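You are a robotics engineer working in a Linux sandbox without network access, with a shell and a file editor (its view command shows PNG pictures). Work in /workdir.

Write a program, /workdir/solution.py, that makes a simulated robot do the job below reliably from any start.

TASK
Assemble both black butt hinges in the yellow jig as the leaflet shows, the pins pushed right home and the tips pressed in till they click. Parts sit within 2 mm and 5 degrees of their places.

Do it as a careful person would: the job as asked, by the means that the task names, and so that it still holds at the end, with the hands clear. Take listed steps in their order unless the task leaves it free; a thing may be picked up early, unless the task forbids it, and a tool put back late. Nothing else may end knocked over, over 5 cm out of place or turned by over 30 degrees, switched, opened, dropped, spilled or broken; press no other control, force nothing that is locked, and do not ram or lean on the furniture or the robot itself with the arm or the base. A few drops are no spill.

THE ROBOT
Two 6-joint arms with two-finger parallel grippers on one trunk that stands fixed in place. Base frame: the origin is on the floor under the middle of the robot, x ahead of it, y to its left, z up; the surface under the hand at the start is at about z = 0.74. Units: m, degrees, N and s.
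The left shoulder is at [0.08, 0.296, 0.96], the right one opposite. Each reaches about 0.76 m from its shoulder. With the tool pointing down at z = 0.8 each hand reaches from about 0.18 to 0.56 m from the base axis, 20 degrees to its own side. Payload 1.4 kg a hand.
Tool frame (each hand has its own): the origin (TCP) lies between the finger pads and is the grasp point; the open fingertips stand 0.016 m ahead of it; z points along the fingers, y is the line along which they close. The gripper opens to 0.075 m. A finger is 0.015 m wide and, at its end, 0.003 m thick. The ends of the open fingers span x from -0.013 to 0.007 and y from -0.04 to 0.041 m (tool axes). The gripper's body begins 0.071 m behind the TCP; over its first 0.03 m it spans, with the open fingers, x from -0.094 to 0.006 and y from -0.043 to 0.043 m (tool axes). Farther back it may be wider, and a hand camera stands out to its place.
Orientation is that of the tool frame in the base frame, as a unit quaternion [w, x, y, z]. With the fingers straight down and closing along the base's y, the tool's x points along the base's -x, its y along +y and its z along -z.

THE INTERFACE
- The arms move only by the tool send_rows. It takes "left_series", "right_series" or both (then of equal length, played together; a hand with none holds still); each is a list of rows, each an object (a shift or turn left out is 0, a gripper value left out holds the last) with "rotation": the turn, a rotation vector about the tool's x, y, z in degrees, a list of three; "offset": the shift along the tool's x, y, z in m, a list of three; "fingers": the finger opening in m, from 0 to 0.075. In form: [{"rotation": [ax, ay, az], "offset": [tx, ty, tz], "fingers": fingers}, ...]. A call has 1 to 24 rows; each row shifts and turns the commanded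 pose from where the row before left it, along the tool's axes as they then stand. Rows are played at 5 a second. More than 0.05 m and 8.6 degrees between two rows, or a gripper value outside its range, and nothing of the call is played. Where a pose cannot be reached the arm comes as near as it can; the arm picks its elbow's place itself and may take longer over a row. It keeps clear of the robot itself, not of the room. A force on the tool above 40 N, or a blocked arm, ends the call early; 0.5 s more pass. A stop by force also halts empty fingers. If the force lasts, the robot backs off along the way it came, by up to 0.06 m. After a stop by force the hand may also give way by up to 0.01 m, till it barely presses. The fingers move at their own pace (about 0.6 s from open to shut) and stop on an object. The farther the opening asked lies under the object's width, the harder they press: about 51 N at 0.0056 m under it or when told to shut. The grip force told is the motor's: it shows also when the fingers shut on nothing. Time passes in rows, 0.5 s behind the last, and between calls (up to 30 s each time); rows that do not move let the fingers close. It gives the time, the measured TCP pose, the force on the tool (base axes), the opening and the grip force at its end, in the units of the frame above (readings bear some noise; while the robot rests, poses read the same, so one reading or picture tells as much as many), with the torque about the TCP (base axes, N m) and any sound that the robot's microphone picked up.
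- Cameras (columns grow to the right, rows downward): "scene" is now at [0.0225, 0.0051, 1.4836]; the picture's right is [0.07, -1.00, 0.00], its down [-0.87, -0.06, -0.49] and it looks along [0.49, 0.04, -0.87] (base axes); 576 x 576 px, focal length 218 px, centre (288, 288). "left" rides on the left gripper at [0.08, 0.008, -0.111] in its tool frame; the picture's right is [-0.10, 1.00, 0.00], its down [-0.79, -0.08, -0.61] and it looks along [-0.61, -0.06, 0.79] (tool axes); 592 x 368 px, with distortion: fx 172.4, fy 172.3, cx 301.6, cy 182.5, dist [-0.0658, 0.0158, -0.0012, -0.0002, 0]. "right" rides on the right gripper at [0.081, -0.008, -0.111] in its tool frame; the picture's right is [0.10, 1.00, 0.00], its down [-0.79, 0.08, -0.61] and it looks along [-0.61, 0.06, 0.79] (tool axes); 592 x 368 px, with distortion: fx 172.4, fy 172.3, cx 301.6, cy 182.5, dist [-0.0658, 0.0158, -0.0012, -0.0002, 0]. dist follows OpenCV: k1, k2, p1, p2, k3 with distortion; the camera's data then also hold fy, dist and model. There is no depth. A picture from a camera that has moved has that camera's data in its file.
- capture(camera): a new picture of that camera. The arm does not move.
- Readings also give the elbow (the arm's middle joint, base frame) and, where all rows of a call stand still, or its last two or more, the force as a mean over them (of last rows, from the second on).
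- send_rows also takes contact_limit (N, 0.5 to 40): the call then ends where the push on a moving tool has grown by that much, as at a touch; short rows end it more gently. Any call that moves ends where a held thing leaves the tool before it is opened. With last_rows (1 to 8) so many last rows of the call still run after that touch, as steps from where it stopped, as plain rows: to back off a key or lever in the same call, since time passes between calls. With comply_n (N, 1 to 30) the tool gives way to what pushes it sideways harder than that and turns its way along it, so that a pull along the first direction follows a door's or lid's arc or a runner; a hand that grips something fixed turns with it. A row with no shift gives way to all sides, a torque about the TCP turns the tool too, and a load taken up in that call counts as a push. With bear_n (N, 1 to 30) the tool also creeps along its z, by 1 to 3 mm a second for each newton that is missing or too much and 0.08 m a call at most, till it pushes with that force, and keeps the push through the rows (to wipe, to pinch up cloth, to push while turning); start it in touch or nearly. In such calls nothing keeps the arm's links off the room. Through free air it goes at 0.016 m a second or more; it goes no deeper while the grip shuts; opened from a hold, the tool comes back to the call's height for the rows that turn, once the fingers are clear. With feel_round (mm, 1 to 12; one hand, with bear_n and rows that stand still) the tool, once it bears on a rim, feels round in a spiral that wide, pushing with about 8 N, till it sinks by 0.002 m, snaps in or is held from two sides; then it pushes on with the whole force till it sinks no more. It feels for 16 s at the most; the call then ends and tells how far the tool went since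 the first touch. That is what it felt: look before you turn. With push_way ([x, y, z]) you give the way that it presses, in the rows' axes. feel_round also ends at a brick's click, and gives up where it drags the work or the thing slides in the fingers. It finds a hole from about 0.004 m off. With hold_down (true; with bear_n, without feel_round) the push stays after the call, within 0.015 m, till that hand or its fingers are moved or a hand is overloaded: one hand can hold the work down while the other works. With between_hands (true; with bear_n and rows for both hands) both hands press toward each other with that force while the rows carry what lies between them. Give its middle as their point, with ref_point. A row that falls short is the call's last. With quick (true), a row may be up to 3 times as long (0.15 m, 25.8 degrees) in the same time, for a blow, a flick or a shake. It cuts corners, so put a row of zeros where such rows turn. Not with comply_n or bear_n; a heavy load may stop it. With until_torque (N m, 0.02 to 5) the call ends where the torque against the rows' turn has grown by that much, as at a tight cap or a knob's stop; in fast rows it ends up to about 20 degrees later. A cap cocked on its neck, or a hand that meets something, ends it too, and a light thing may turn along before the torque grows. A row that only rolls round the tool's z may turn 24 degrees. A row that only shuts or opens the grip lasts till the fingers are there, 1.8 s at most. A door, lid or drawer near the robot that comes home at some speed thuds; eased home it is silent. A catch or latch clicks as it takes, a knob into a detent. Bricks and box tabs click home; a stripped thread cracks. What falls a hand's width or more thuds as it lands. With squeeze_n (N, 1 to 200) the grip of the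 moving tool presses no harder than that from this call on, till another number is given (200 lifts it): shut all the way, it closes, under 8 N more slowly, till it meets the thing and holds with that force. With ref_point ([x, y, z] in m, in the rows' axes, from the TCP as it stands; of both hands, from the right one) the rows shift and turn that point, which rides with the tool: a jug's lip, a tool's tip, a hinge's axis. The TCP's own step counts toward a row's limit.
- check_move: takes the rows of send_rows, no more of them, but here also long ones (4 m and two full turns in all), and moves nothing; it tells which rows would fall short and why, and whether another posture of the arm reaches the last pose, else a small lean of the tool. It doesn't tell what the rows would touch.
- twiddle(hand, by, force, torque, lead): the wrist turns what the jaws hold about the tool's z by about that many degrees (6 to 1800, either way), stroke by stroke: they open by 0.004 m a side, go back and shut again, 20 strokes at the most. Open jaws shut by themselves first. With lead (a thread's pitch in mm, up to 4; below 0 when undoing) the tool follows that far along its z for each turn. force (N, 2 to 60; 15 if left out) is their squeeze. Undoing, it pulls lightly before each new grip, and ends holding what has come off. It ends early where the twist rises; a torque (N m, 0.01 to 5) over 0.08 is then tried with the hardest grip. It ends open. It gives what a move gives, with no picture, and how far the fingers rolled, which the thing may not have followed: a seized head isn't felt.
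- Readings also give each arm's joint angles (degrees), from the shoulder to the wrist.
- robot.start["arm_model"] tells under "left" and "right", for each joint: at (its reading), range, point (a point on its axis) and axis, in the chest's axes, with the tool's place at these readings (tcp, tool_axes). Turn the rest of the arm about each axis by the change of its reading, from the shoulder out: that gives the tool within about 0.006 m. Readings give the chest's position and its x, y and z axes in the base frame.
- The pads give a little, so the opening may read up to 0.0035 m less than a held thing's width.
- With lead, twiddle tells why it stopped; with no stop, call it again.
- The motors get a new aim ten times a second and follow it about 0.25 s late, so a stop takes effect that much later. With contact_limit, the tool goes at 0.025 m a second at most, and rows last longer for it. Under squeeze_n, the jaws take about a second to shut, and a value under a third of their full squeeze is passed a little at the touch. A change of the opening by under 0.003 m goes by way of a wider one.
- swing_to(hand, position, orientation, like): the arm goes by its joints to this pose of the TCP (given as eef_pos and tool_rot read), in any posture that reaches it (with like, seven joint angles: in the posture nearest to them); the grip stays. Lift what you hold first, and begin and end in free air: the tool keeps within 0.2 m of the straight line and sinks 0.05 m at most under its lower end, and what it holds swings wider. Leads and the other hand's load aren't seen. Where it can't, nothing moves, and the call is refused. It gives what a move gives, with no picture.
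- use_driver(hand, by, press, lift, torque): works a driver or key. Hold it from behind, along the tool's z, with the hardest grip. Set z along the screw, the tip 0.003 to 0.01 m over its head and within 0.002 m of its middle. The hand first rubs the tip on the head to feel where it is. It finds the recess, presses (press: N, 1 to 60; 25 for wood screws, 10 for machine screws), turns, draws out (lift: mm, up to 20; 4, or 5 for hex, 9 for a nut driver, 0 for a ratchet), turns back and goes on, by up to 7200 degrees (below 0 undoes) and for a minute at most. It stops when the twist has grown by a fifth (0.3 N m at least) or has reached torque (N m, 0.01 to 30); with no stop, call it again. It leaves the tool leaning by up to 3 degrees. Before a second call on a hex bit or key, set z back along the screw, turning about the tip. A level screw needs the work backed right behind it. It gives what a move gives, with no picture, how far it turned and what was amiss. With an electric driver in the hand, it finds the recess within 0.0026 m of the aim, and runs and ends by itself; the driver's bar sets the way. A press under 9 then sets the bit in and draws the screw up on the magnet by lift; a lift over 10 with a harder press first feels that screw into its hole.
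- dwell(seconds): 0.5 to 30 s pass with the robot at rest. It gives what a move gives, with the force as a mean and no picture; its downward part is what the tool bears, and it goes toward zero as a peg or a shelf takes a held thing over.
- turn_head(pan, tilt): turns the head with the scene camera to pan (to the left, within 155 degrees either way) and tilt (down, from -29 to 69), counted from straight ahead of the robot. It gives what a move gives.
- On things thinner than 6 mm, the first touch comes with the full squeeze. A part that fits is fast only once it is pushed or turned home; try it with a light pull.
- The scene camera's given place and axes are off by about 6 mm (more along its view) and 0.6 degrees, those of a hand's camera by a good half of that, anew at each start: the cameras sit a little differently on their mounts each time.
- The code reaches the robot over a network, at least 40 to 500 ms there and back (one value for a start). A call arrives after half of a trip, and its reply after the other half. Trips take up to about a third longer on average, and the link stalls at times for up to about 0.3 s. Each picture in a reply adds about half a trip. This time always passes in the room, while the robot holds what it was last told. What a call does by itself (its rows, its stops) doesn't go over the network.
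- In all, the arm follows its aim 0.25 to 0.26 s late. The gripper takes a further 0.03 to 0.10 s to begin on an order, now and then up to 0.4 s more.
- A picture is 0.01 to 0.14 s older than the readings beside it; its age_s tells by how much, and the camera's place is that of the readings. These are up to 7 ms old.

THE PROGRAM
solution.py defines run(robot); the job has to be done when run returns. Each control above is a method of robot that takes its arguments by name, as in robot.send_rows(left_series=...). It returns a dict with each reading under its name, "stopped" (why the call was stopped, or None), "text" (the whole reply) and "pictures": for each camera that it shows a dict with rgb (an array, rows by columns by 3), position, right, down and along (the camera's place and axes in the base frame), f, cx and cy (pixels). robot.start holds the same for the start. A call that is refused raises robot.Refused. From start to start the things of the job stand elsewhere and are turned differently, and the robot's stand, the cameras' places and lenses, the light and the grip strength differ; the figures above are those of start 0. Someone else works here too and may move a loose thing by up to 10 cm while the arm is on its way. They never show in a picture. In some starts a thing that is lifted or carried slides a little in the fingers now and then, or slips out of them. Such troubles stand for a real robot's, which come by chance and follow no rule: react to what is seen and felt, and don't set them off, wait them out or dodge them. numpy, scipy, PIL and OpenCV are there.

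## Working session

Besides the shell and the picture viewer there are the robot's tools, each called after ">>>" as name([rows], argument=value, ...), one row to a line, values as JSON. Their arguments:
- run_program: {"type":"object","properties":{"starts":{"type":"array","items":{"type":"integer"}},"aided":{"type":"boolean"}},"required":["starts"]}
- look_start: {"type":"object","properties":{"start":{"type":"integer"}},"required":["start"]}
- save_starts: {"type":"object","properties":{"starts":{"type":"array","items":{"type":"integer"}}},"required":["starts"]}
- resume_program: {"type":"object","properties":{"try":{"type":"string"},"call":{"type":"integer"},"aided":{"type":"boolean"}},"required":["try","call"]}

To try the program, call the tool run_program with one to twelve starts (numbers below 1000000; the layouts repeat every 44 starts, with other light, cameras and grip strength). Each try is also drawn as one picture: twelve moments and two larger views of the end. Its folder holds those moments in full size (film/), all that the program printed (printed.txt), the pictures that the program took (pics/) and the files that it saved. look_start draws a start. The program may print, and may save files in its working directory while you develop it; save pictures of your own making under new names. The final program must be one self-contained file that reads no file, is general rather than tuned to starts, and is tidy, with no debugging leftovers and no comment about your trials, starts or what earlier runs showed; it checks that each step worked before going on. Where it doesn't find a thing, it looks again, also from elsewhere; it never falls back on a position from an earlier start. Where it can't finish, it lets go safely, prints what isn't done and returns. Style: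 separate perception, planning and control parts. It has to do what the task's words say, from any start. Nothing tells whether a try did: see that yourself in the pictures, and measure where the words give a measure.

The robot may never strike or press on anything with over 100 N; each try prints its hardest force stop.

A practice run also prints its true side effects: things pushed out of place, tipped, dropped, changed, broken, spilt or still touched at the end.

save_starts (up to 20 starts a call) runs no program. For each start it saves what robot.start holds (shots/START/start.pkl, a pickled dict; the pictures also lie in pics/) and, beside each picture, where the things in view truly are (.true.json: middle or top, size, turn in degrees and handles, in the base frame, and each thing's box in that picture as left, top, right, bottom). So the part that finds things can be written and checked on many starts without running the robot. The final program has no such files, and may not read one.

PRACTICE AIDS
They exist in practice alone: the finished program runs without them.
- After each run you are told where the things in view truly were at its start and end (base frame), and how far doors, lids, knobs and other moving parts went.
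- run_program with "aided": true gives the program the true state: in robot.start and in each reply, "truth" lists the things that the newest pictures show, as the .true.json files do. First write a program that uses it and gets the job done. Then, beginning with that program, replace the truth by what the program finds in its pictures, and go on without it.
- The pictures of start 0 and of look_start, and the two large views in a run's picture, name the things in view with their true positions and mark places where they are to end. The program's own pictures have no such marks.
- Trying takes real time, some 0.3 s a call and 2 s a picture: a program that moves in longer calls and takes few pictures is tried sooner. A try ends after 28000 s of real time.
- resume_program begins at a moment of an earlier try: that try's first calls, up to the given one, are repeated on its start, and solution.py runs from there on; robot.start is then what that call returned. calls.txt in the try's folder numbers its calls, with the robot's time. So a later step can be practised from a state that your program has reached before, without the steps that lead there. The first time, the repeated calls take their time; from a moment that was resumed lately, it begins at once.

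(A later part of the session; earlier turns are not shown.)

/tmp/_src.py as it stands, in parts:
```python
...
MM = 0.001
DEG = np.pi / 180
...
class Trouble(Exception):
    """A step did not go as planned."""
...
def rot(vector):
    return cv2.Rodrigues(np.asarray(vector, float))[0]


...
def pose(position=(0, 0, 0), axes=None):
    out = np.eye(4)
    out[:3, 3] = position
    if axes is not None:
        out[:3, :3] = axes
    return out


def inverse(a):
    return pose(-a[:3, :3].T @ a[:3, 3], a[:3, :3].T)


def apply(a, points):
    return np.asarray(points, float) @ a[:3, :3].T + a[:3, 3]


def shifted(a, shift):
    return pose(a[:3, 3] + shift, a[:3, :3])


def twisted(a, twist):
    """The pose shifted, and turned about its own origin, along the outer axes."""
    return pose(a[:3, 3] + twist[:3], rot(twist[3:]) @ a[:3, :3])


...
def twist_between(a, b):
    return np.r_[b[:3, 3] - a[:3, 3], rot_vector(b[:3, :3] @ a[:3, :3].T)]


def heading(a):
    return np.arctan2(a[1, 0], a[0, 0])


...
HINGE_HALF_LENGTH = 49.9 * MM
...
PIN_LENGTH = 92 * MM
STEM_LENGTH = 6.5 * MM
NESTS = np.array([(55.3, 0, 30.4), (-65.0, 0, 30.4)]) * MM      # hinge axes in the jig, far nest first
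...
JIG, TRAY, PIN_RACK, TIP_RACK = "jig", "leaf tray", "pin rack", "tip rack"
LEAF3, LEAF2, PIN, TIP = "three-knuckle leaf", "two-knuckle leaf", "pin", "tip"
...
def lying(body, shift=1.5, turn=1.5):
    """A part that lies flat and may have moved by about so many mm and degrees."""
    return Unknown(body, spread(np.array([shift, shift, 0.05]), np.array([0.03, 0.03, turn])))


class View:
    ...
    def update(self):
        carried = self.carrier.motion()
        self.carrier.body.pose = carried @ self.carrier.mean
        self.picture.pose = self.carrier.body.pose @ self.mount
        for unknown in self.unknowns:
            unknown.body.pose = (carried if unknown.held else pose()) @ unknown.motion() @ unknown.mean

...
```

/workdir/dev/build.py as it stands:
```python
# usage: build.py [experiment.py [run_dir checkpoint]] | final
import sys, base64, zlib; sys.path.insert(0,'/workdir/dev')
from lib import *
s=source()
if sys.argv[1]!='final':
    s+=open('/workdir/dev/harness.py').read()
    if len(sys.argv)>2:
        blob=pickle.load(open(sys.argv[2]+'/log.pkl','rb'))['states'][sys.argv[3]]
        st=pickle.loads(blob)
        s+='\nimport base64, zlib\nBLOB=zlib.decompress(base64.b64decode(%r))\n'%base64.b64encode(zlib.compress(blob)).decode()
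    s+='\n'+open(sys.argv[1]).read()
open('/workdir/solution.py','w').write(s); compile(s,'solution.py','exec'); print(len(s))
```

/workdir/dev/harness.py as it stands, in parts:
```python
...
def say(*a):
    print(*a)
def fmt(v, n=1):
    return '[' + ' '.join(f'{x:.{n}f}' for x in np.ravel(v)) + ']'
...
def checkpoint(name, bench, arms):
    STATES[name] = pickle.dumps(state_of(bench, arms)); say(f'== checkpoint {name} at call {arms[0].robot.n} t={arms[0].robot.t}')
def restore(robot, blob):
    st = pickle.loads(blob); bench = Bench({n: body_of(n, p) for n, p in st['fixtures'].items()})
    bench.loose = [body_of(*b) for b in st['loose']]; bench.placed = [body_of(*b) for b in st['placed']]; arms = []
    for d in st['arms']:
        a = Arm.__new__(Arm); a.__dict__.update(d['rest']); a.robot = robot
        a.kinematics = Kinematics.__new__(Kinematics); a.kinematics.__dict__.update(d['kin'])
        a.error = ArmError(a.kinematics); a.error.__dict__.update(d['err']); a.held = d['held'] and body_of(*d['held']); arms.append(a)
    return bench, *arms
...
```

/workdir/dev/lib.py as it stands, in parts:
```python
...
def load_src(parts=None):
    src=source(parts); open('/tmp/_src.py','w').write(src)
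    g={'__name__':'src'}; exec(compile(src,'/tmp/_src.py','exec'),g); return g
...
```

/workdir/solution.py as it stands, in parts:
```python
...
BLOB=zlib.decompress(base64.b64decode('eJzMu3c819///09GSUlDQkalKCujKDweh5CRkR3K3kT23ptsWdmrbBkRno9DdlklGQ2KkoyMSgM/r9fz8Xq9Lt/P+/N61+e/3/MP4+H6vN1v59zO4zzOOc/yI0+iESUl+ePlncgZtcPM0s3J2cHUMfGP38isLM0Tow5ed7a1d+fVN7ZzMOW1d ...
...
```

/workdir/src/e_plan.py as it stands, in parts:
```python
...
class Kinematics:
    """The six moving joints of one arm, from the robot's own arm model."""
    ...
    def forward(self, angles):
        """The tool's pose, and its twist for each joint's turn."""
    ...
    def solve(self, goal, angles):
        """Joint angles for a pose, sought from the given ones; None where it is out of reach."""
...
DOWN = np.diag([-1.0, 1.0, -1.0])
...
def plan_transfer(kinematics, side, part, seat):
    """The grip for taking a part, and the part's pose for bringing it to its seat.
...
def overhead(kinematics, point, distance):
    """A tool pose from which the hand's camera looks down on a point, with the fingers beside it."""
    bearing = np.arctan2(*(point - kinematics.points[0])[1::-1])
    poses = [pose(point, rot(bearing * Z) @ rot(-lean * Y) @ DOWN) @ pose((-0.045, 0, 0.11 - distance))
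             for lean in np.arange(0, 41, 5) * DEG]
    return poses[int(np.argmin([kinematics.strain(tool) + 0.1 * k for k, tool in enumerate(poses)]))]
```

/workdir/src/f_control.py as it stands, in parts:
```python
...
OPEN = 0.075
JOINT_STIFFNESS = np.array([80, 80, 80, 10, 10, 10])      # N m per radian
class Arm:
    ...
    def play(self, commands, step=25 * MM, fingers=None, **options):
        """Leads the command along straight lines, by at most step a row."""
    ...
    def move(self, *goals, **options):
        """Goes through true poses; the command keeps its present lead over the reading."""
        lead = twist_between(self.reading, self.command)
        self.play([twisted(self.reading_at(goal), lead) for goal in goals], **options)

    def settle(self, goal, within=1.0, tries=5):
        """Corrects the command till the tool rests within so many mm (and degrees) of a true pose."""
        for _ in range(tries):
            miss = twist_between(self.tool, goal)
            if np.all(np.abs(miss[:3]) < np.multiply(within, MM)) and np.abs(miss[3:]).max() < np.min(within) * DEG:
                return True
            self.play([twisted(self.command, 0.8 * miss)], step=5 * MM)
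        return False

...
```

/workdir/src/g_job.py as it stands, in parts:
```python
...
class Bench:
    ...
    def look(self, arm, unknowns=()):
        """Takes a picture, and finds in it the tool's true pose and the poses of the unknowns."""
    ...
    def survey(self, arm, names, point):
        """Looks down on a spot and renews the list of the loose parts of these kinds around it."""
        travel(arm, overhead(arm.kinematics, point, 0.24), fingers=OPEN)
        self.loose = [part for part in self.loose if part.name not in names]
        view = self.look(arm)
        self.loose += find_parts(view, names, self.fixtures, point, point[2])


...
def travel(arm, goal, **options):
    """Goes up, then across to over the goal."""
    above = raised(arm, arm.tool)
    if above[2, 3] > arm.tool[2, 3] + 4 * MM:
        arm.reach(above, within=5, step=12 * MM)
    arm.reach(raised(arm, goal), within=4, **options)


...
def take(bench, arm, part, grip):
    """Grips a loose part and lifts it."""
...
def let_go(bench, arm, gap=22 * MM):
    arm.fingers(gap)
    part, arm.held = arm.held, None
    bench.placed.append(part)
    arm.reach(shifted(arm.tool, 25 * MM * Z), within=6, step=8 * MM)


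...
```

View /tmp/a.png

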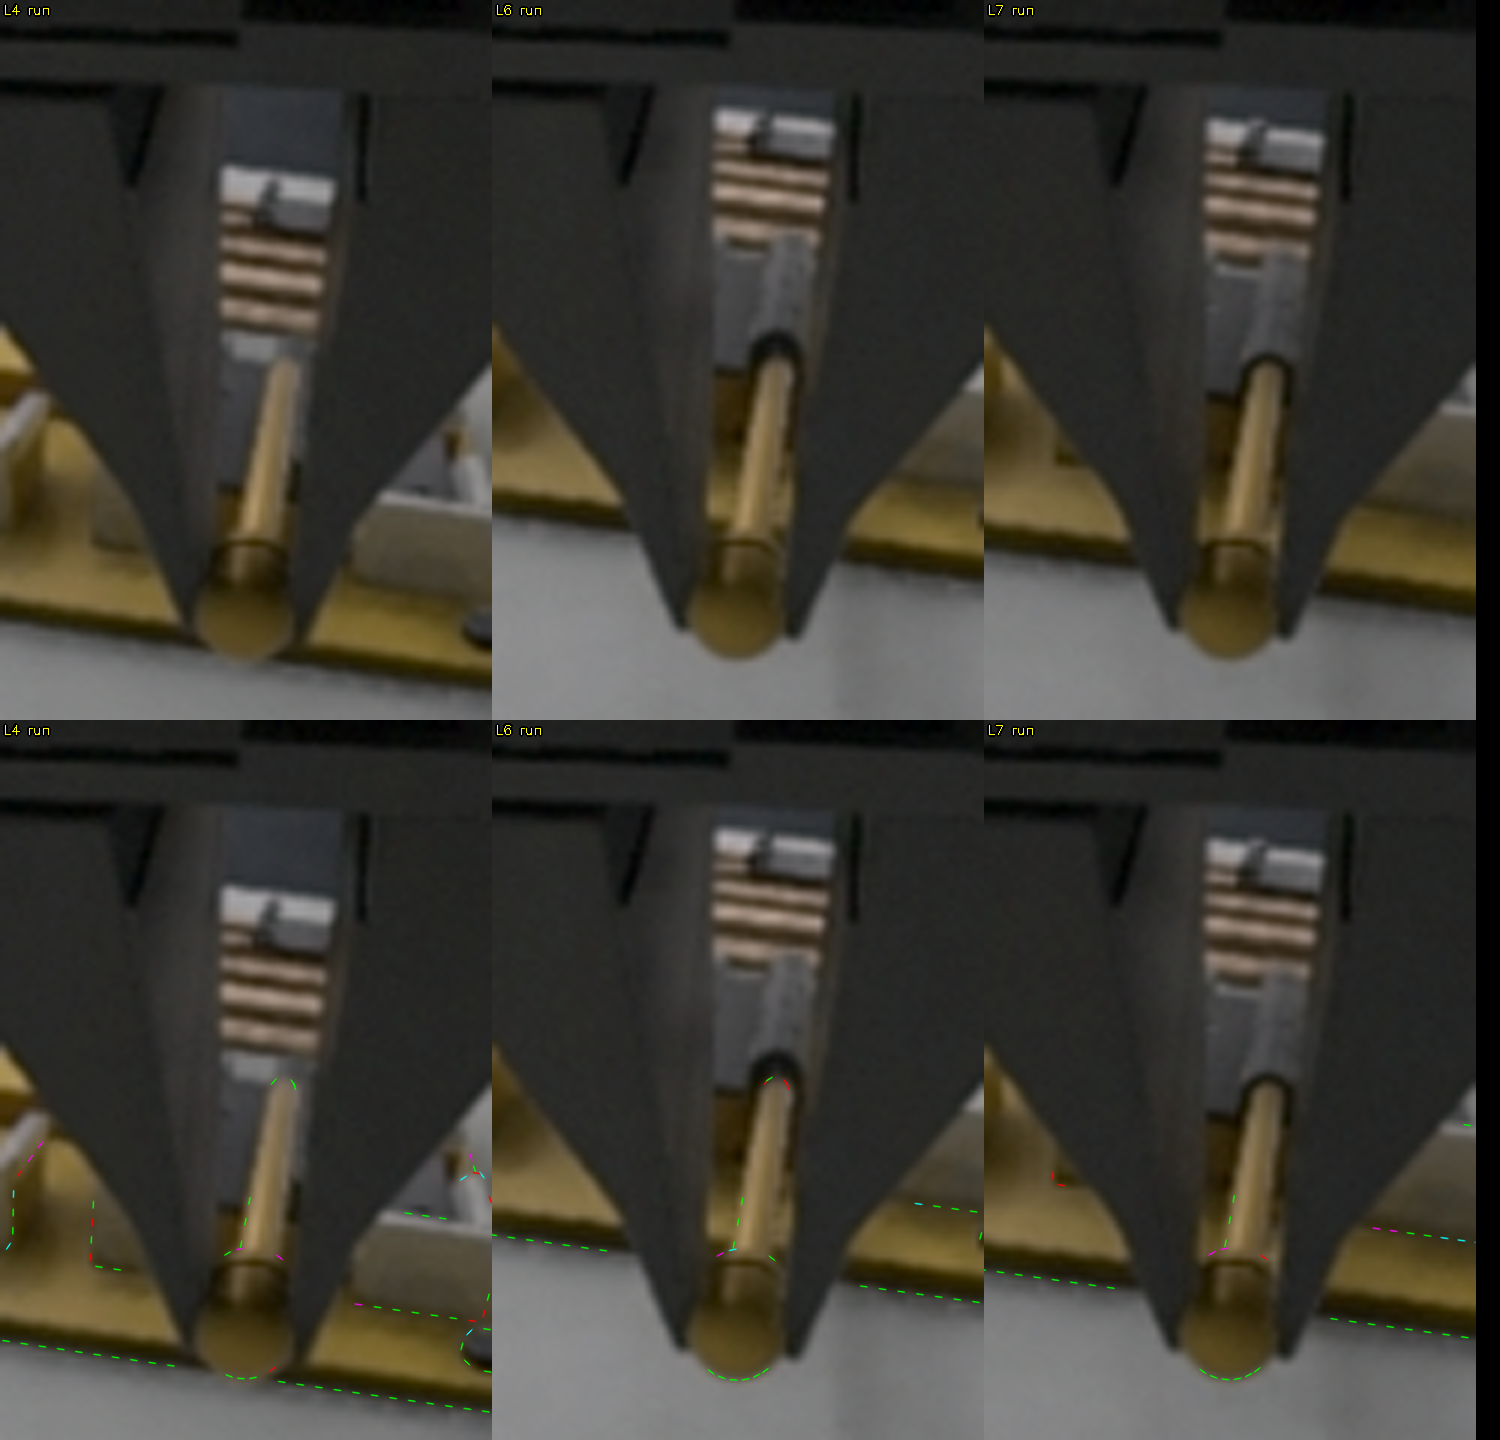

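```bash
cd /workdir; cat > dev/fric.py <<'E'
import sys; sys.path.insert(0,'/workdir/dev')
from lib import *
globals().update({k:v for k,v in load_src().items() if k[:2]!='__'})
def series(run,side,cmd=None):
    L=pickle.load(open(glob.glob(f'/workdir/runs/{run}*')[0]+'/log.pkl','rb'))
    st=pickle.loads(list(L['states'].values())[0]); k=Kinematics.__new__(Kinematics); k.__dict__.update(st['arms'][side=='right']['kin'])
    out=[]
    for n,name,a,r in L['calls']:
        if name=='swing_to' and a['hand']==side:
            w,x,y,z=a['orientation']; cmd=pose(a['position'],Rotation.from_quat([x,y,z,w]).as_matrix())
        elif name=='send_rows' and side+'_series' in a and cmd is not None:
            for row in a[side+'_series']: cmd=cmd@pose(row['offset'],rot(np.array(row['rotation'])*DEG))
        else: continue
        w,x,y,z=r[side+'_tool_rot']; rd=pose(r[side+'_eef_pos'],Rotation.from_quat([x,y,z,w]).as_matrix())
        q0=np.radians(r[side+'_joint angles'])[k.moving]
        q=k.solve(rd,q0); qc=k.solve(cmd,q0)
        if r['stopped']: cmd=rd
        if q is not None and qc is not None: out.append((n,q/DEG,qc/DEG,q0/DEG))
    return out
if __name__=='__main__':
    S=series(sys.argv[1],sys.argv[2],pose((0.27,-0.4,0.97),DOWN) if sys.argv[2]=='right' else None)
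    f=lambda v,w=6,p=2:' '.join(f'{x:{w}.{p}f}' for x in v)
    for (n0,q0,c0,_),(n,q,c,_) in zip(S,S[1:]): print(f'{n:3d} dcmd',f(c-c0),'| dq',f(q-q0),'| lead',f(c-q,5))
E
python3 dev/fric.py 010 left; python3 dev/fric.py 012 right
```

```text
  6 dcmd  19.57  39.15 -36.42  -7.48  -0.57  21.47 | dq  19.41  38.06 -35.57  -7.09  -1.23  21.28 | lead  0.07  0.60 -0.52  0.20  0.21 -0.00
  7 dcmd   0.01   1.01  -1.16   0.18   0.62   0.01 | dq   0.09   1.05  -1.16   0.10   0.70   0.17 | lead -0.01  0.56 -0.52  0.28  0.13 -0.17
  9 dcmd  10.03 -10.79  36.35 -34.90  -7.26 -80.10 | dq   9.84  -9.71  35.53 -34.48  -6.91 -80.08 | lead  0.18 -0.52  0.30 -0.14 -0.21 -0.19
 11 dcmd  -0.77   3.74   4.08  -8.31  -1.53  -0.76 | dq  -0.40   2.85   4.23  -8.29  -1.36  -0.63 | lead -0.19  0.38  0.15 -0.16 -0.39 -0.32
 12 dcmd  -0.31   0.74  -0.18   0.02  -0.12  -0.10 | dq  -0.30   0.83   0.11  -0.12   0.08  -0.21 | lead -0.19  0.29 -0.14 -0.02 -0.59 -0.20
 14 dcmd  -0.05   0.64  -0.05  -0.64  -0.07   0.30 | dq  -0.16   0.55  -0.11  -0.62  -0.33  -0.11 | lead -0.08  0.38 -0.08 -0.03 -0.33  0.21
 15 dcmd   0.09   0.07   0.06  -0.03   0.21   0.33 | dq   0.10   0.30   0.02  -0.06   0.02   0.49 | lead -0.09  0.15 -0.04 -0.00 -0.14  0.05
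 16 dcmd   0.01  -0.17   0.04   0.02   0.18  -0.07 | dq   0.18  -0.05  -0.07   0.05   0.11  -0.08 | lead -0.25  0.03  0.06 -0.02 -0.07  0.06
 17 dcmd  -0.13  -0.13   0.08  -0.01   0.09  -0.01 | dq  -0.26  -0.08   0.05   0.04  -0.04  -0.01 | lead -0.12 -0.03  0.09 -0.07  0.06  0.06
 18 dcmd   0.00  -0.00   0.00   0.00   0.00   0.00 | dq   0.03   0.02  -0.08  -0.49   0.15  -0.11 | lead -0.15 -0.05  0.18  0.41 -0.10  0.17
 19 dcmd  -0.07  -4.88  -2.44   7.32  -0.11  -0.06 | dq  -0.27  -4.06  -2.01   8.39  -0.20  -0.18 | lead  0.04 -0.87 -0.25 -0.66 -0.01  0.28
 20 dcmd   0.16  -0.59  -0.37  -0.90   0.04   0.08 | dq   0.27  -0.50  -0.29  -0.63   0.16   0.20 | lead -0.07 -0.96 -0.33 -0.93 -0.13  0.17
 22 dcmd  -0.01  -0.46  -0.36   0.82  -0.01  -0.00 | dq  -0.03  -0.54  -0.26   0.35  -0.18   0.11 | lead -0.04 -0.88 -0.43 -0.45  0.04  0.06
 23 dcmd  26.84  24.51 -41.83  15.03   8.42  24.10 | dq  26.89  24.07 -42.43  15.39   8.13  24.17 | lead -0.09 -0.45  0.16 -0.81  0.34 -0.01
 24 dcmd   0.02   0.11   0.51  -0.25  -0.34   0.20 | dq  -0.11   0.15   0.57  -0.43  -0.31   0.02 | lead  0.04 -0.49  0.10 -0.63  0.31  0.18
 26 dcmd   1.14  -0.65   5.32  -5.31  -0.23   2.28 | dq   1.17   0.00   4.61  -4.55   0.04   2.15 | lead  0.01 -1.14  0.82 -1.40  0.04  0.31
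 27 dcmd  -0.02  -0.49   0.52  -0.60  -0.26   0.13 | dq   0.03  -0.57   1.15  -1.25  -0.18   0.31 | lead -0.04 -1.05  0.18 -0.75 -0.04  0.13
 28 dcmd  -0.05  -0.02  -0.41   0.40  -0.10  -0.14 | dq  -0.07   0.07  -0.14   0.21  -0.11  -0.05 | lead -0.03 -1.14 -0.09 -0.56 -0.03  0.04
 29 dcmd  -0.00  -0.08  -0.30   0.24  -0.01  -0.11 | dq  -0.15   0.02  -0.07   0.30  -0.09   0.03 | lead  0.12 -1.24 -0.32 -0.62  0.06 -0.09
 30 dcmd   0.11  -0.08  -0.24  -0.01   0.07  -0.13 | dq   0.28  -0.21  -0.14  -0.12   0.11   0.19 | lead -0.05 -1.11 -0.42 -0.50  0.01 -0.41
 32 dcmd  -0.00  -1.64   3.32  -3.34  -0.36   0.07 | dq  -0.08  -1.48   2.33  -2.53  -0.56  -0.22 | lead  0.03 -1.27  0.57 -1.31  0.21 -0.12
 33 dcmd   0.05  -0.44   1.43  -1.28   0.16   0.17 | dq  -0.16  -0.75   1.99  -1.60   0.02  -0.08 | lead  0.24 -0.96  0.02 -0.99  0.35  0.13
 34 dcmd   0.15   0.17  -0.17  -0.00   0.15   0.20 | dq   0.27   0.09  -0.05   0.08   0.07   0.00 | lead  0.13 -0.89 -0.11 -1.07  0.44  0.32
 35 dcmd  -0.07   0.10  -0.13  -0.07   0.10   0.20 | dq  -0.03   0.03   0.01  -0.41   0.12   0.37 | lead  0.08 -0.82 -0.25 -0.73  0.42  0.15
 36 dcmd  -0.05   0.07  -0.14   0.26  -0.01  -0.13 | dq  -0.04  -0.04   0.19  -0.15  -0.01  -0.04 | lead  0.07 -0.71 -0.59 -0.32  0.43  0.07
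 37 dcmd  -0.03   1.33   0.57  -1.66   0.02  -0.15 | dq  -0.03   0.58   0.42  -1.33  -0.07  -0.02 | lead  0.07  0.04 -0.43 -0.65  0.51 -0.06
 39 dcmd  -0.00   0.00  -0.00   0.00  -0.00   0.00 | dq  -0.09  -0.19   0.16  -0.35   0.05   0.07 | lead  0.16  0.23 -0.60 -0.30  0.46 -0.14
 40 dcmd   0.03  -2.17  -2.10   4.32   0.04   0.04 | dq   0.14  -1.61  -1.95   3.39   0.33  -0.09 | lead  0.05 -0.33 -0.75  0.63  0.16 -0.01
 42 dcmd   0.00  -0.33  -0.44   0.76   0.01   0.00 | dq   0.00  -0.09  -0.92   0.99   0.14   0.14 | lead  0.05 -0.57 -0.27  0.40  0.03 -0.15
 43 dcmd -30.10 -23.47  38.22   0.15  -9.01 -28.95 | dq -29.97 -23.55  37.89  -0.07  -8.66 -28.79 | lead -0.08 -0.48  0.06  0.62 -0.32 -0.31
 45 dcmd  -0.32   4.58   2.73  -6.67   0.04  -0.40 | dq  -0.12   3.92   2.25  -5.75   0.09  -0.73 | lead -0.27  0.18  0.54 -0.30 -0.36  0.02
 46 dcmd  -0.18   0.57   0.30  -0.69  -0.04   0.26 | dq  -0.43   0.54   0.68  -0.99  -0.29   0.13 | lead -0.02  0.20  0.16 -0.01 -0.12  0.15
 48 dcmd   0.31   0.62  -0.06  -0.46   0.33   0.15 | dq   0.26   0.50  -0.05  -0.08   0.06   0.22 | lead  0.04  0.32  0.16 -0.39  0.15  0.08
 49 dcmd  -0.00  -0.00   0.00   0.00   0.00  -0.00 | dq  -0.02  -0.08   0.09  -0.26  -0.06   0.00 | lead  0.06  0.40  0.06 -0.12  0.20  0.07
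 50 dcmd  -0.06  -4.99  -2.63   7.57  -0.12  -0.07 | dq  -0.12  -3.83  -2.28   7.28   0.04  -0.14 | lead  0.11 -0.76 -0.29  0.16  0.04  0.14
 51 dcmd   0.05  -0.84  -0.36   0.22  -0.07   0.06 | dq   0.10  -0.74  -0.40   0.23   0.03   0.18 | lead  0.06 -0.85 -0.25  0.15 -0.05  0.01
 53 dcmd  27.28  27.14 -47.16  12.56   5.18  26.68 | dq  27.24  25.92 -46.02  11.95   5.13  26.43 | lead  0.10  0.36 -1.39  0.76 -0.01  0.26
 55 dcmd   0.33   1.36   2.39  -3.69   0.10   0.73 | dq   0.25   1.84   0.83  -2.43  -0.07   0.65 | lead  0.19 -0.12  0.18 -0.51  0.16  0.34
 56 dcmd   0.09  -0.32   1.18  -0.98   0.17   0.06 | dq   0.09  -0.08   0.96  -0.93   0.24   0.06 | lead  0.18 -0.36  0.39 -0.56  0.08  0.34
 58 dcmd  -0.09   1.42   0.54  -1.64  -0.21   0.16 | dq   0.06   1.27   0.61  -1.60  -0.27   0.16 | lead  0.04 -0.21  0.31 -0.60  0.14  0.34
 60 dcmd   0.00  -0.00   0.00  -0.00   0.00  -0.00 | dq  -0.09  -0.12   0.49  -0.83   0.00  -0.07 | lead  0.13 -0.09 -0.17  0.23  0.14  0.41
 61 dcmd  -0.03  -2.10  -2.05   4.08   0.03  -0.07 | dq  -0.03  -1.62  -2.05   4.14  -0.02   0.03 | lead  0.13 -0.57 -0.17  0.16  0.19  0.31
  6 dcmd  -9.49   1.15  18.13  -9.65 -23.87 -101.23 | dq  -8.97   1.06  18.13  -9.82 -23.57 -100.36 | lead -0.28  0.30 -0.38  0.50 -0.30 -0.48
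  8 dcmd  -0.29   3.07   2.69  -5.77   0.20  -0.70 | dq  -0.43   2.96   1.98  -4.80   0.02  -0.96 | lead -0.14  0.41  0.33 -0.47 -0.13 -0.22
  9 dcmd   0.11   0.10   0.57  -0.79   0.14   0.20 | dq   0.03   0.07   0.60  -0.79   0.06   0.06 | lead -0.06  0.44  0.30 -0.47 -0.05 -0.08
 11 dcmd   0.00   0.12   0.81  -1.44   0.14   0.42 | dq   0.02   0.35   0.52  -1.18  -0.12   0.33 | lead -0.08  0.21  0.59 -0.73  0.21  0.00
 12 dcmd  -0.00  -0.00   0.00  -0.00   0.00  -0.00 | dq  -0.08  -0.03   0.13  -0.14   0.05  -0.15 | lead -0.01  0.24  0.47 -0.59  0.16  0.15
 13 dcmd  -0.01  -3.78  -2.62   6.57  -0.01  -0.16 | dq  -0.01  -3.36  -1.12   5.16  -0.03   0.01 | lead -0.01 -0.18 -1.03  0.82  0.18 -0.02
 14 dcmd  -0.01  -0.25  -1.29   1.10   0.02  -0.09 | dq   0.15  -0.16  -1.56   1.26   0.25   0.18 | lead -0.18 -0.27 -0.76  0.66 -0.06 -0.29
 16 dcmd  28.77  -0.16   0.41 -17.46   1.50  31.82 | dq  28.54  -0.79  -0.02 -16.23   1.58  31.43 | lead  0.06  0.36 -0.33 -0.57 -0.14  0.10
 17 dcmd   0.23   0.63   0.10  -0.90  -0.18   0.38 | dq   0.09   0.75  -0.16  -1.21  -0.14   0.15 | lead  0.20  0.24 -0.07 -0.25 -0.18  0.34
 19 dcmd   0.68   4.19   0.22  -4.11   0.78   0.81 | dq   0.70   4.21   0.14  -3.89   0.47   1.06 | lead  0.18  0.22  0.01 -0.47  0.13  0.09
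 21 dcmd   0.88   0.40  -0.61  -0.11   0.81   0.57 | dq   0.83   0.26  -0.06  -0.47   0.69   0.72 | lead  0.22  0.36 -0.53 -0.11  0.26 -0.05
 22 dcmd   0.04   0.11  -0.45   0.29   0.09  -0.12 | dq   0.30   0.13  -0.66   0.19   0.65  -0.04 | lead -0.04  0.34 -0.32 -0.01 -0.30 -0.13
 23 dcmd  -0.21   0.00   0.09   0.14  -0.43  -0.07 | dq  -0.25   0.25  -0.34   0.49  -0.51  -0.10 | lead  0.00  0.09  0.11 -0.36 -0.22 -0.10
 25 dcmd  -0.19  -0.20   0.38  -0.22  -0.27  -0.07 | dq  -0.03  -0.00  -0.02   0.03  -0.01  -0.03 | lead -0.16 -0.11  0.51 -0.62 -0.48 -0.15
 26 dcmd  -0.16  -0.20   0.39  -0.24  -0.27  -0.05 | dq  -0.17  -0.11   0.72  -0.48  -0.23  -0.01 | lead -0.15 -0.19  0.18 -0.39 -0.52 -0.19
 27 dcmd  -0.00  -0.10  -0.18   0.12  -0.07  -0.05 | dq  -0.00  -0.07   0.07  -0.00  -0.00  -0.00 | lead -0.15 -0.23 -0.08 -0.26 -0.60 -0.24
 28 dcmd  -0.00  -0.05  -0.24   0.12  -0.07  -0.04 | dq   0.00  -0.01  -0.11   0.12   0.00   0.00 | lead -0.15 -0.27 -0.20 -0.26 -0.67 -0.28
 29 dcmd  -0.00  -0.04  -0.15   0.02  -0.07  -0.05 | dq   0.09   0.00  -0.30   0.01   0.10  -0.20 | lead -0.25 -0.32 -0.06 -0.25 -0.84 -0.13
 30 dcmd   0.74   0.32  -0.59   0.00   0.02   1.01 | dq   0.33   0.12  -0.48   0.07  -0.50   0.45 | lead  0.16 -0.12 -0.16 -0.32 -0.32  0.43
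 31 dcmd   1.37   0.71  -1.03  -0.00   0.75   1.51 | dq   1.23   0.26  -0.32  -0.35   0.46   1.34 | lead  0.30  0.33 -0.87  0.03 -0.04  0.60
 33 dcmd   1.61   1.37  -2.47   0.91   0.98   1.57 | dq   1.93   1.42  -2.94   1.11   0.96   1.96 | lead -0.01  0.27 -0.40 -0.17 -0.02  0.21
 34 dcmd   0.77   0.64  -0.79  -0.01   0.29   0.79 | dq   0.64   0.62  -1.09   0.42   0.07   0.47 | lead  0.12  0.29 -0.10 -0.61  0.20  0.53
 35 dcmd   1.24   0.80  -1.15  -0.16   0.50   1.47 | dq   1.24   0.94  -1.60   0.23   0.14   1.64 | lead  0.12  0.15  0.34 -0.99  0.56  0.37
 37 dcmd   1.68   1.38  -2.43   1.04   1.74   1.24 | dq   0.89   1.01  -2.50   2.25   1.57   0.88 | lead  0.91  0.52  0.42 -2.20  0.72  0.73
 38 dcmd   1.78   1.36  -1.78  -0.67   0.47   1.48 | dq   2.47   1.32  -1.79  -1.10   1.41   2.12 | lead  0.22  0.56  0.42 -1.77 -0.21  0.09
 39 dcmd   0.38   0.97  -1.73   0.87  -0.73   0.50 | dq   0.42   0.90  -1.67   0.79  -0.57   0.49 | lead  0.19  0.63  0.37 -1.70 -0.37  0.10
```

```bash
cd /workdir; python3 - <<'E'
import re
s=open('src/f_control.py').read()
old=s[s.index('    def settle('):]
new='''    def settle(self, goal, within=1.0, tries=5, point=(0, 0, 0)):
        """Corrects the command till a point of the tool rests within so many mm of its true goal."""
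        for _ in range(tries):
            tool = self.tool
            miss = twist_between(tool, goal)
            if (np.all(np.abs(apply(goal, point) - apply(tool, point)) < np.multiply(within, MM))
                    and np.abs(miss[3:]).max() < max(np.min(within), 0.8) * DEG):
                return True
            self.play([twisted(self.command, 0.7 * miss)], step=5 * MM)
        return False

    def reach(self, goal, within=1.0, tries=5, point=(0, 0, 0), **options):
        self.move(goal, **options)
        return self.settle(goal, within, tries, point)

    def fingers(self, gap, **options):
        self.play([self.command], fingers=gap, **options)

    def push(self, force, point):
        """Leads the command on, so that the joints exert that much more force at a point of the tool."""
        tool, jacobian = self.kinematics.forward(self.angles)
        torques = jacobian.T @ np.r_[force, np.cross(tool[:3, :3] @ point, force)]
        angles = self.kinematics.solve(self.command, self.angles)
        if angles is None:
            raise Trouble(f"the {self.name} arm cannot push any harder there")
        before, after = (self.kinematics.forward(angles + share * torques / JOINT_STIFFNESS)[0] for share in (0, 1))
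        self.play([twisted(self.command, twist_between(before, after))], step=5 * MM)
'''
open('src/f_control.py','w').write(s.replace(old,new))
E
cat > dev/x4.py <<'E'
def status(arm, tag, goal):
    known = ('t:', 'left', 'right', 'chest', 'head')
    say(tag, 'miss', fmt(twist_between(goal, arm.tool) * U), 'F', fmt(arm.force), 'lead', fmt(twist_between(arm.reading, arm.command) * U, 0), 'gap', arm.gap, [l for l in arm.reply['text'].split('\n') if not l.startswith(known)])

def feed(arm, arrival, way, target, slack, steer):
    """Slides the held part along its axis till it is target short of its arrival; False where it is blocked."""
    axis, lag = way * arrival[:3, 1], 0.0
    short = lambda: (arrival[:3, 3] - (arm.tool @ arm.hold)[:3, 3]) @ axis
    while short() > target:
        before = short()
        stride = min(slack / 3, before - target + 1.5 * MM)
        miss = twist_between(arm.tool, shifted(arrival, -before * axis) @ inverse(arm.hold))
        arm.play([twisted(arm.command, steer * miss + np.r_[stride * axis, 0, 0, 0])], step=3 * MM)
        lag += stride - (before - short())
        status(arm, f'   short {short()/MM:.1f} lag {lag/MM:.1f}', shifted(arrival, -short() * axis) @ inverse(arm.hold))
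        if lag > slack:
            return False
    return True

def enter(bench, arm, arrival, way, length):
    axis = way * arrival[:3, 1]
    at = lambda aim, short: shifted(aim, -short * axis) @ inverse(arm.hold)
    point = lambda: apply(arm.hold, (0, way * length, 0))
    travel(arm, at(arrival, length + 9 * MM)); bench.look(arm)
    arm.reach(at(arrival, length + 7 * MM), step=8 * MM); bench.look(arm)
    for dx, dz in ((0, 0), (0, 0), (0, -1.3), (0, 1.3), (1.3, 0), (-1.3, 0), (0, -2.5), (0, 2.5)):
        aim = shifted(arrival, np.array([dx, 0, dz]) * MM)
        arm.reach(at(aim, length + 3 * MM), within=(1, 1.5, 1), step=4 * MM); bench.look(arm)
        ok = arm.settle(at(aim, length + 2 * MM), within=(0.6, 1.5, 0.6), tries=10, point=point())
        status(arm, f'aim {dx} {dz} {ok}', at(aim, length + 2 * MM))
        if feed(arm, aim, way, length - min(8 * MM, 0.6 * length), 9 * MM, 0.5):
            return
        bench.look(arm)
    raise Trouble('no entry')

@guarded
def run(robot):
    bench, left, arm = restore(robot, BLOB)
    jig = bench.fixtures[JIG].pose
    for b in bench.placed: b.pose = jig @ pose(NESTS[0])
    travel(left, overhead(left.kinematics, bench.fixtures[TIP_RACK].pose[:3, 3], 0.24))
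    bench.survey(arm, (PIN,), bench.fixtures[PIN_RACK].pose[:3, 3] + 24 * MM * Z)
    seat = jig @ pose(NESTS[0] - HINGE_HALF_LENGTH * Y)
    part = min((p for p in bench.loose if p.name == PIN), key=lambda part: np.linalg.norm(part.pose[:3, 3] - seat[:3, 3]))
    grip, arrival = plan_transfer(arm.kinematics, arm.side, part, seat)
    take(bench, arm, part, grip)
    enter(bench, arm, arrival, 1, PIN_LENGTH)
    bench.look(arm)
    say(feed(arm, arrival, 1, 10 * MM, 21 * MM, 0.2)); bench.look(arm)
    say(feed(arm, arrival, 1, -3 * MM, 9 * MM, 0.2)); bench.look(arm)
    home = arm.command
    for f in range(4):
        arm.push(4 * jig[:3, 1], arm.hold[:3, 3]); status(arm, f'F{f}', arrival @ inverse(arm.hold))
        if f % 2: bench.look(arm)
    arm.play([home], step=8 * MM); status(arm, f'back', arrival @ inverse(arm.hold))
    bench.look(arm)
    pin = arm.held
    let_go(bench, arm)
    bench.look(arm, [lying(pin, 2, 0.1)])
    travel(arm, overhead(arm.kinematics, seat[:3, 3], 0.17), fingers=OPEN)
    bench.look(arm, [lying(pin, 2, 0.1)])
    travel(arm, overhead(arm.kinematics, bench.fixtures[PIN_RACK].pose[:3, 3], 0.24))
    checkpoint('home', bench, (left, arm))
    arm = left
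    bench.survey(arm, (TIP,), bench.fixtures[TIP_RACK].pose[:3, 3] + 23 * MM * Z)
    for b in bench.loose: say(b.name, fmt((inverse(bench.fixtures[TIP_RACK].pose) @ b.pose)[:3, 3] * 1000), round(heading(b.pose) / DEG, 1))
    seat = jig @ pose(NESTS[0] + HINGE_HALF_LENGTH * Y)
    part = min((p for p in bench.loose if p.name == TIP), key=lambda part: np.linalg.norm(part.pose[:3, 3] - seat[:3, 3]))
    grip, arrival = plan_transfer(arm.kinematics, arm.side, part, seat)
    take(bench, arm, part, grip)
    enter(bench, arm, arrival, -1, STEM_LENGTH)
    bench.look(arm)
    home = arm.command
    for f in range(7):
        arm.push(-4 * jig[:3, 1], arm.hold[:3, 3]); status(arm, f'F{f}', arrival @ inverse(arm.hold))
        if f % 2: bench.look(arm)
    arm.play([home], step=8 * MM); status(arm, f'back', arrival @ inverse(arm.hold))
    bench.look(arm)
    tip = arm.held
    let_go(bench, arm)
    bench.look(arm, [lying(tip, 2, 0.1)])
    travel(arm, overhead(arm.kinematics, seat[:3, 3], 0.17), fingers=OPEN)
    bench.look(arm, [lying(tip, 2, 0.1)])
E
python3 dev/build.py dev/x4.py runs/010_start0 leaves
```

```text
151598
```

>>> resume_program(try="010_start0", call=62)

```text
start 0: the program ran to its end; ended at 306 s after 246 calls; force stops 0; side effects: butt tip is still touched; picture: runs/014_start0/film.png
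truly, at the start (base frame, m): three-knuckle leaf middle [0.497, 0.397, 0.764], turned 8.0 degrees; two-knuckle leaf middle [0.414, 0.397, 0.764], turned 179.0 degrees; button-head pin middle [0.431, -0.302, 0.764], turned 10.0 degrees; three-knuckle leaf middle [0.497, 0.263, 0.764], turned 8.0 degrees; two-knuckle leaf middle [0.414, 0.263, 0.764], turned 179.0 degrees; button-head pin middle [0.479, -0.302, 0.764], turned 10.0 degrees; button tip middle [0.315, 0.296, 0.763], turned 90.0 degrees; button tip middle [0.315, 0.24, 0.763], turned 90.0 degrees; leaflet middle [0.72, 0.146, 0.873], turned -89.0 degrees
truly, at the end (base frame, m): button-head pin middle [0.431, -0.302, 0.764], turned 10.0 degrees; three-knuckle leaf middle [0.525, 0.03, 0.77], turned 138.0 degrees; two-knuckle leaf middle [0.49, 0.03, 0.77], turned -179.0 degrees; button-head pin middle [0.505, 0.016, 0.77], turned 1.0 degrees; button tip middle [0.504, 0.091, 0.771], turned -7.0 degrees; leaflet middle [0.72, 0.146, 0.873], turned -89.0 degrees

   short 7.3 lag 5.1 miss [0.6 -0.1 0.4 0.3 0.1 0.2] F [-0.4 1.4 2.8] lead [-16 3 -14 2 3 -0] gap 0.0116 []
   short 7.0 lag 7.8 miss [0.6 -0.2 0.6 0.8 0.1 0.3] F [-0.3 2.4 4.3] lead [-17 1 -14 2 3 -0] gap 0.0116 []
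   short 6.6 lag 10.4 miss [0.4 -0.2 0.6 1.2 0.1 0.6] F [-0.3 2.7 5.0] lead [-17 -2 -14 1 3 -1] gap 0.0116 []
L32 c202 enter l surprise[1.1 1.0 0.4 -0.1 -0.2 0.1] sup 0.73/367 1.00/7 slid[0.0 0.0 0.1 -0.3 -0.0 -0.0] injig[0.4 57.5 0.9 0.8 -0.1 0.6] 0.3s
L33 c209 enter l surprise[0.7 -0.1 1.3 -0.1 -0.1 0.1] sup 0.73/369 1.00/7 slid[0.0 0.0 0.0 -0.1 -0.0 -0.0] injig[0.4 57.5 0.5 -0.9 0.0 -0.0] 0.2s
aim 0 -2.5 False miss [0.3 -0.6 1.1 0.1 0.3 0.2] F [-1.3 1.8 12.8] lead [-19 9 -39 3 3 -1] gap 0.0116 []
   short 7.7 lag 2.8 miss [-0.0 0.0 0.8 -0.2 -0.2 0.3] F [-1.3 3.2 13.4] lead [-19 7 -39 3 3 -1] gap 0.0116 []
   short 7.5 lag 5.6 miss [0.0 -0.0 0.8 0.1 -0.2 0.2] F [-3.5 3.3 12.1] lead [-19 4 -40 3 4 -1] gap 0.0116 []
   short 7.1 lag 8.2 miss [-0.2 -0.1 0.9 0.6 0.1 0.2] F [-2.8 3.8 13.7] lead [-19 1 -40 3 3 -1] gap 0.0116 []
   short 6.7 lag 10.8 miss [-0.2 -0.1 0.8 0.6 0.3 0.7] F [-2.9 4.4 14.2] lead [-18 -1 -41 2 3 -1] gap 0.0116 []
L34 c224 enter l surprise[0.6 0.8 2.0 -0.1 -0.1 0.1] sup 0.73/370 0.90/7 slid[-0.0 0.0 0.1 -0.0 -0.0 -0.0] injig[0.5 57.4 0.3 0.5 0.2 0.8] 0.2s
L35 c231 enter l surprise[0.2 -0.4 0.2 -0.1 -0.1 -0.0] sup 0.71/370 0.90/7 slid[-0.0 0.1 0.1 -0.4 0.0 -0.0] injig[0.6 57.7 0.5 -0.7 -0.2 -0.2] 0.2s
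aim 0 2.5 False miss [-0.2 -0.1 -1.6 0.3 -0.0 -0.1] F [0.4 0.9 3.8] lead [-20 10 -16 2 4 0] gap 0.0116 []
   short 8.1 lag 2.7 miss [-0.3 -0.0 -1.6 0.1 0.0 0.2] F [0.4 1.2 4.5] lead [-20 7 -16 2 4 0] gap 0.0116 []
   short 7.8 lag 5.4 miss [-0.8 -0.1 -1.6 0.4 0.2 0.3] F [-1.6 1.1 3.0] lead [-19 4 -15 2 4 -0] gap 0.0116 []
   short 7.6 lag 8.2 miss [-0.6 -0.1 -1.4 0.6 0.4 0.4] F [0.0 1.0 2.8] lead [-19 2 -14 2 4 -0] gap 0.0116 []
   short 7.3 lag 10.8 miss [-0.8 -0.2 -1.2 0.9 0.4 0.3] F [-0.6 1.4 2.9] lead [-18 -1 -14 1 4 -0] gap 0.0116 []
L36 c246 enter l surprise[0.9 0.4 -0.2 0.2 -0.2 0.2] sup 0.71/367 1.00/7 slid[0.0 -0.1 -0.1 0.1 0.0 -0.0] injig[0.2 57.5 0.9 1.2 0.3 0.4] 0.2s
Traceback (most recent call last):
  File "solution.py", line 1191, in run
    body(Spy(robot))
    ~~~~^^^^^^^^^^^^
  File "solution.py", line 1271, in run
    enter(bench, arm, arrival, -1, STEM_LENGTH)
    ~~~~~^^^^^^^^^^^^^^^^^^^^^^^^^^^^^^^^^^^^^^
  File "solution.py", line 1234, in enter
    raise Trouble('no entry')
<run_path>.Trouble: no entry
```

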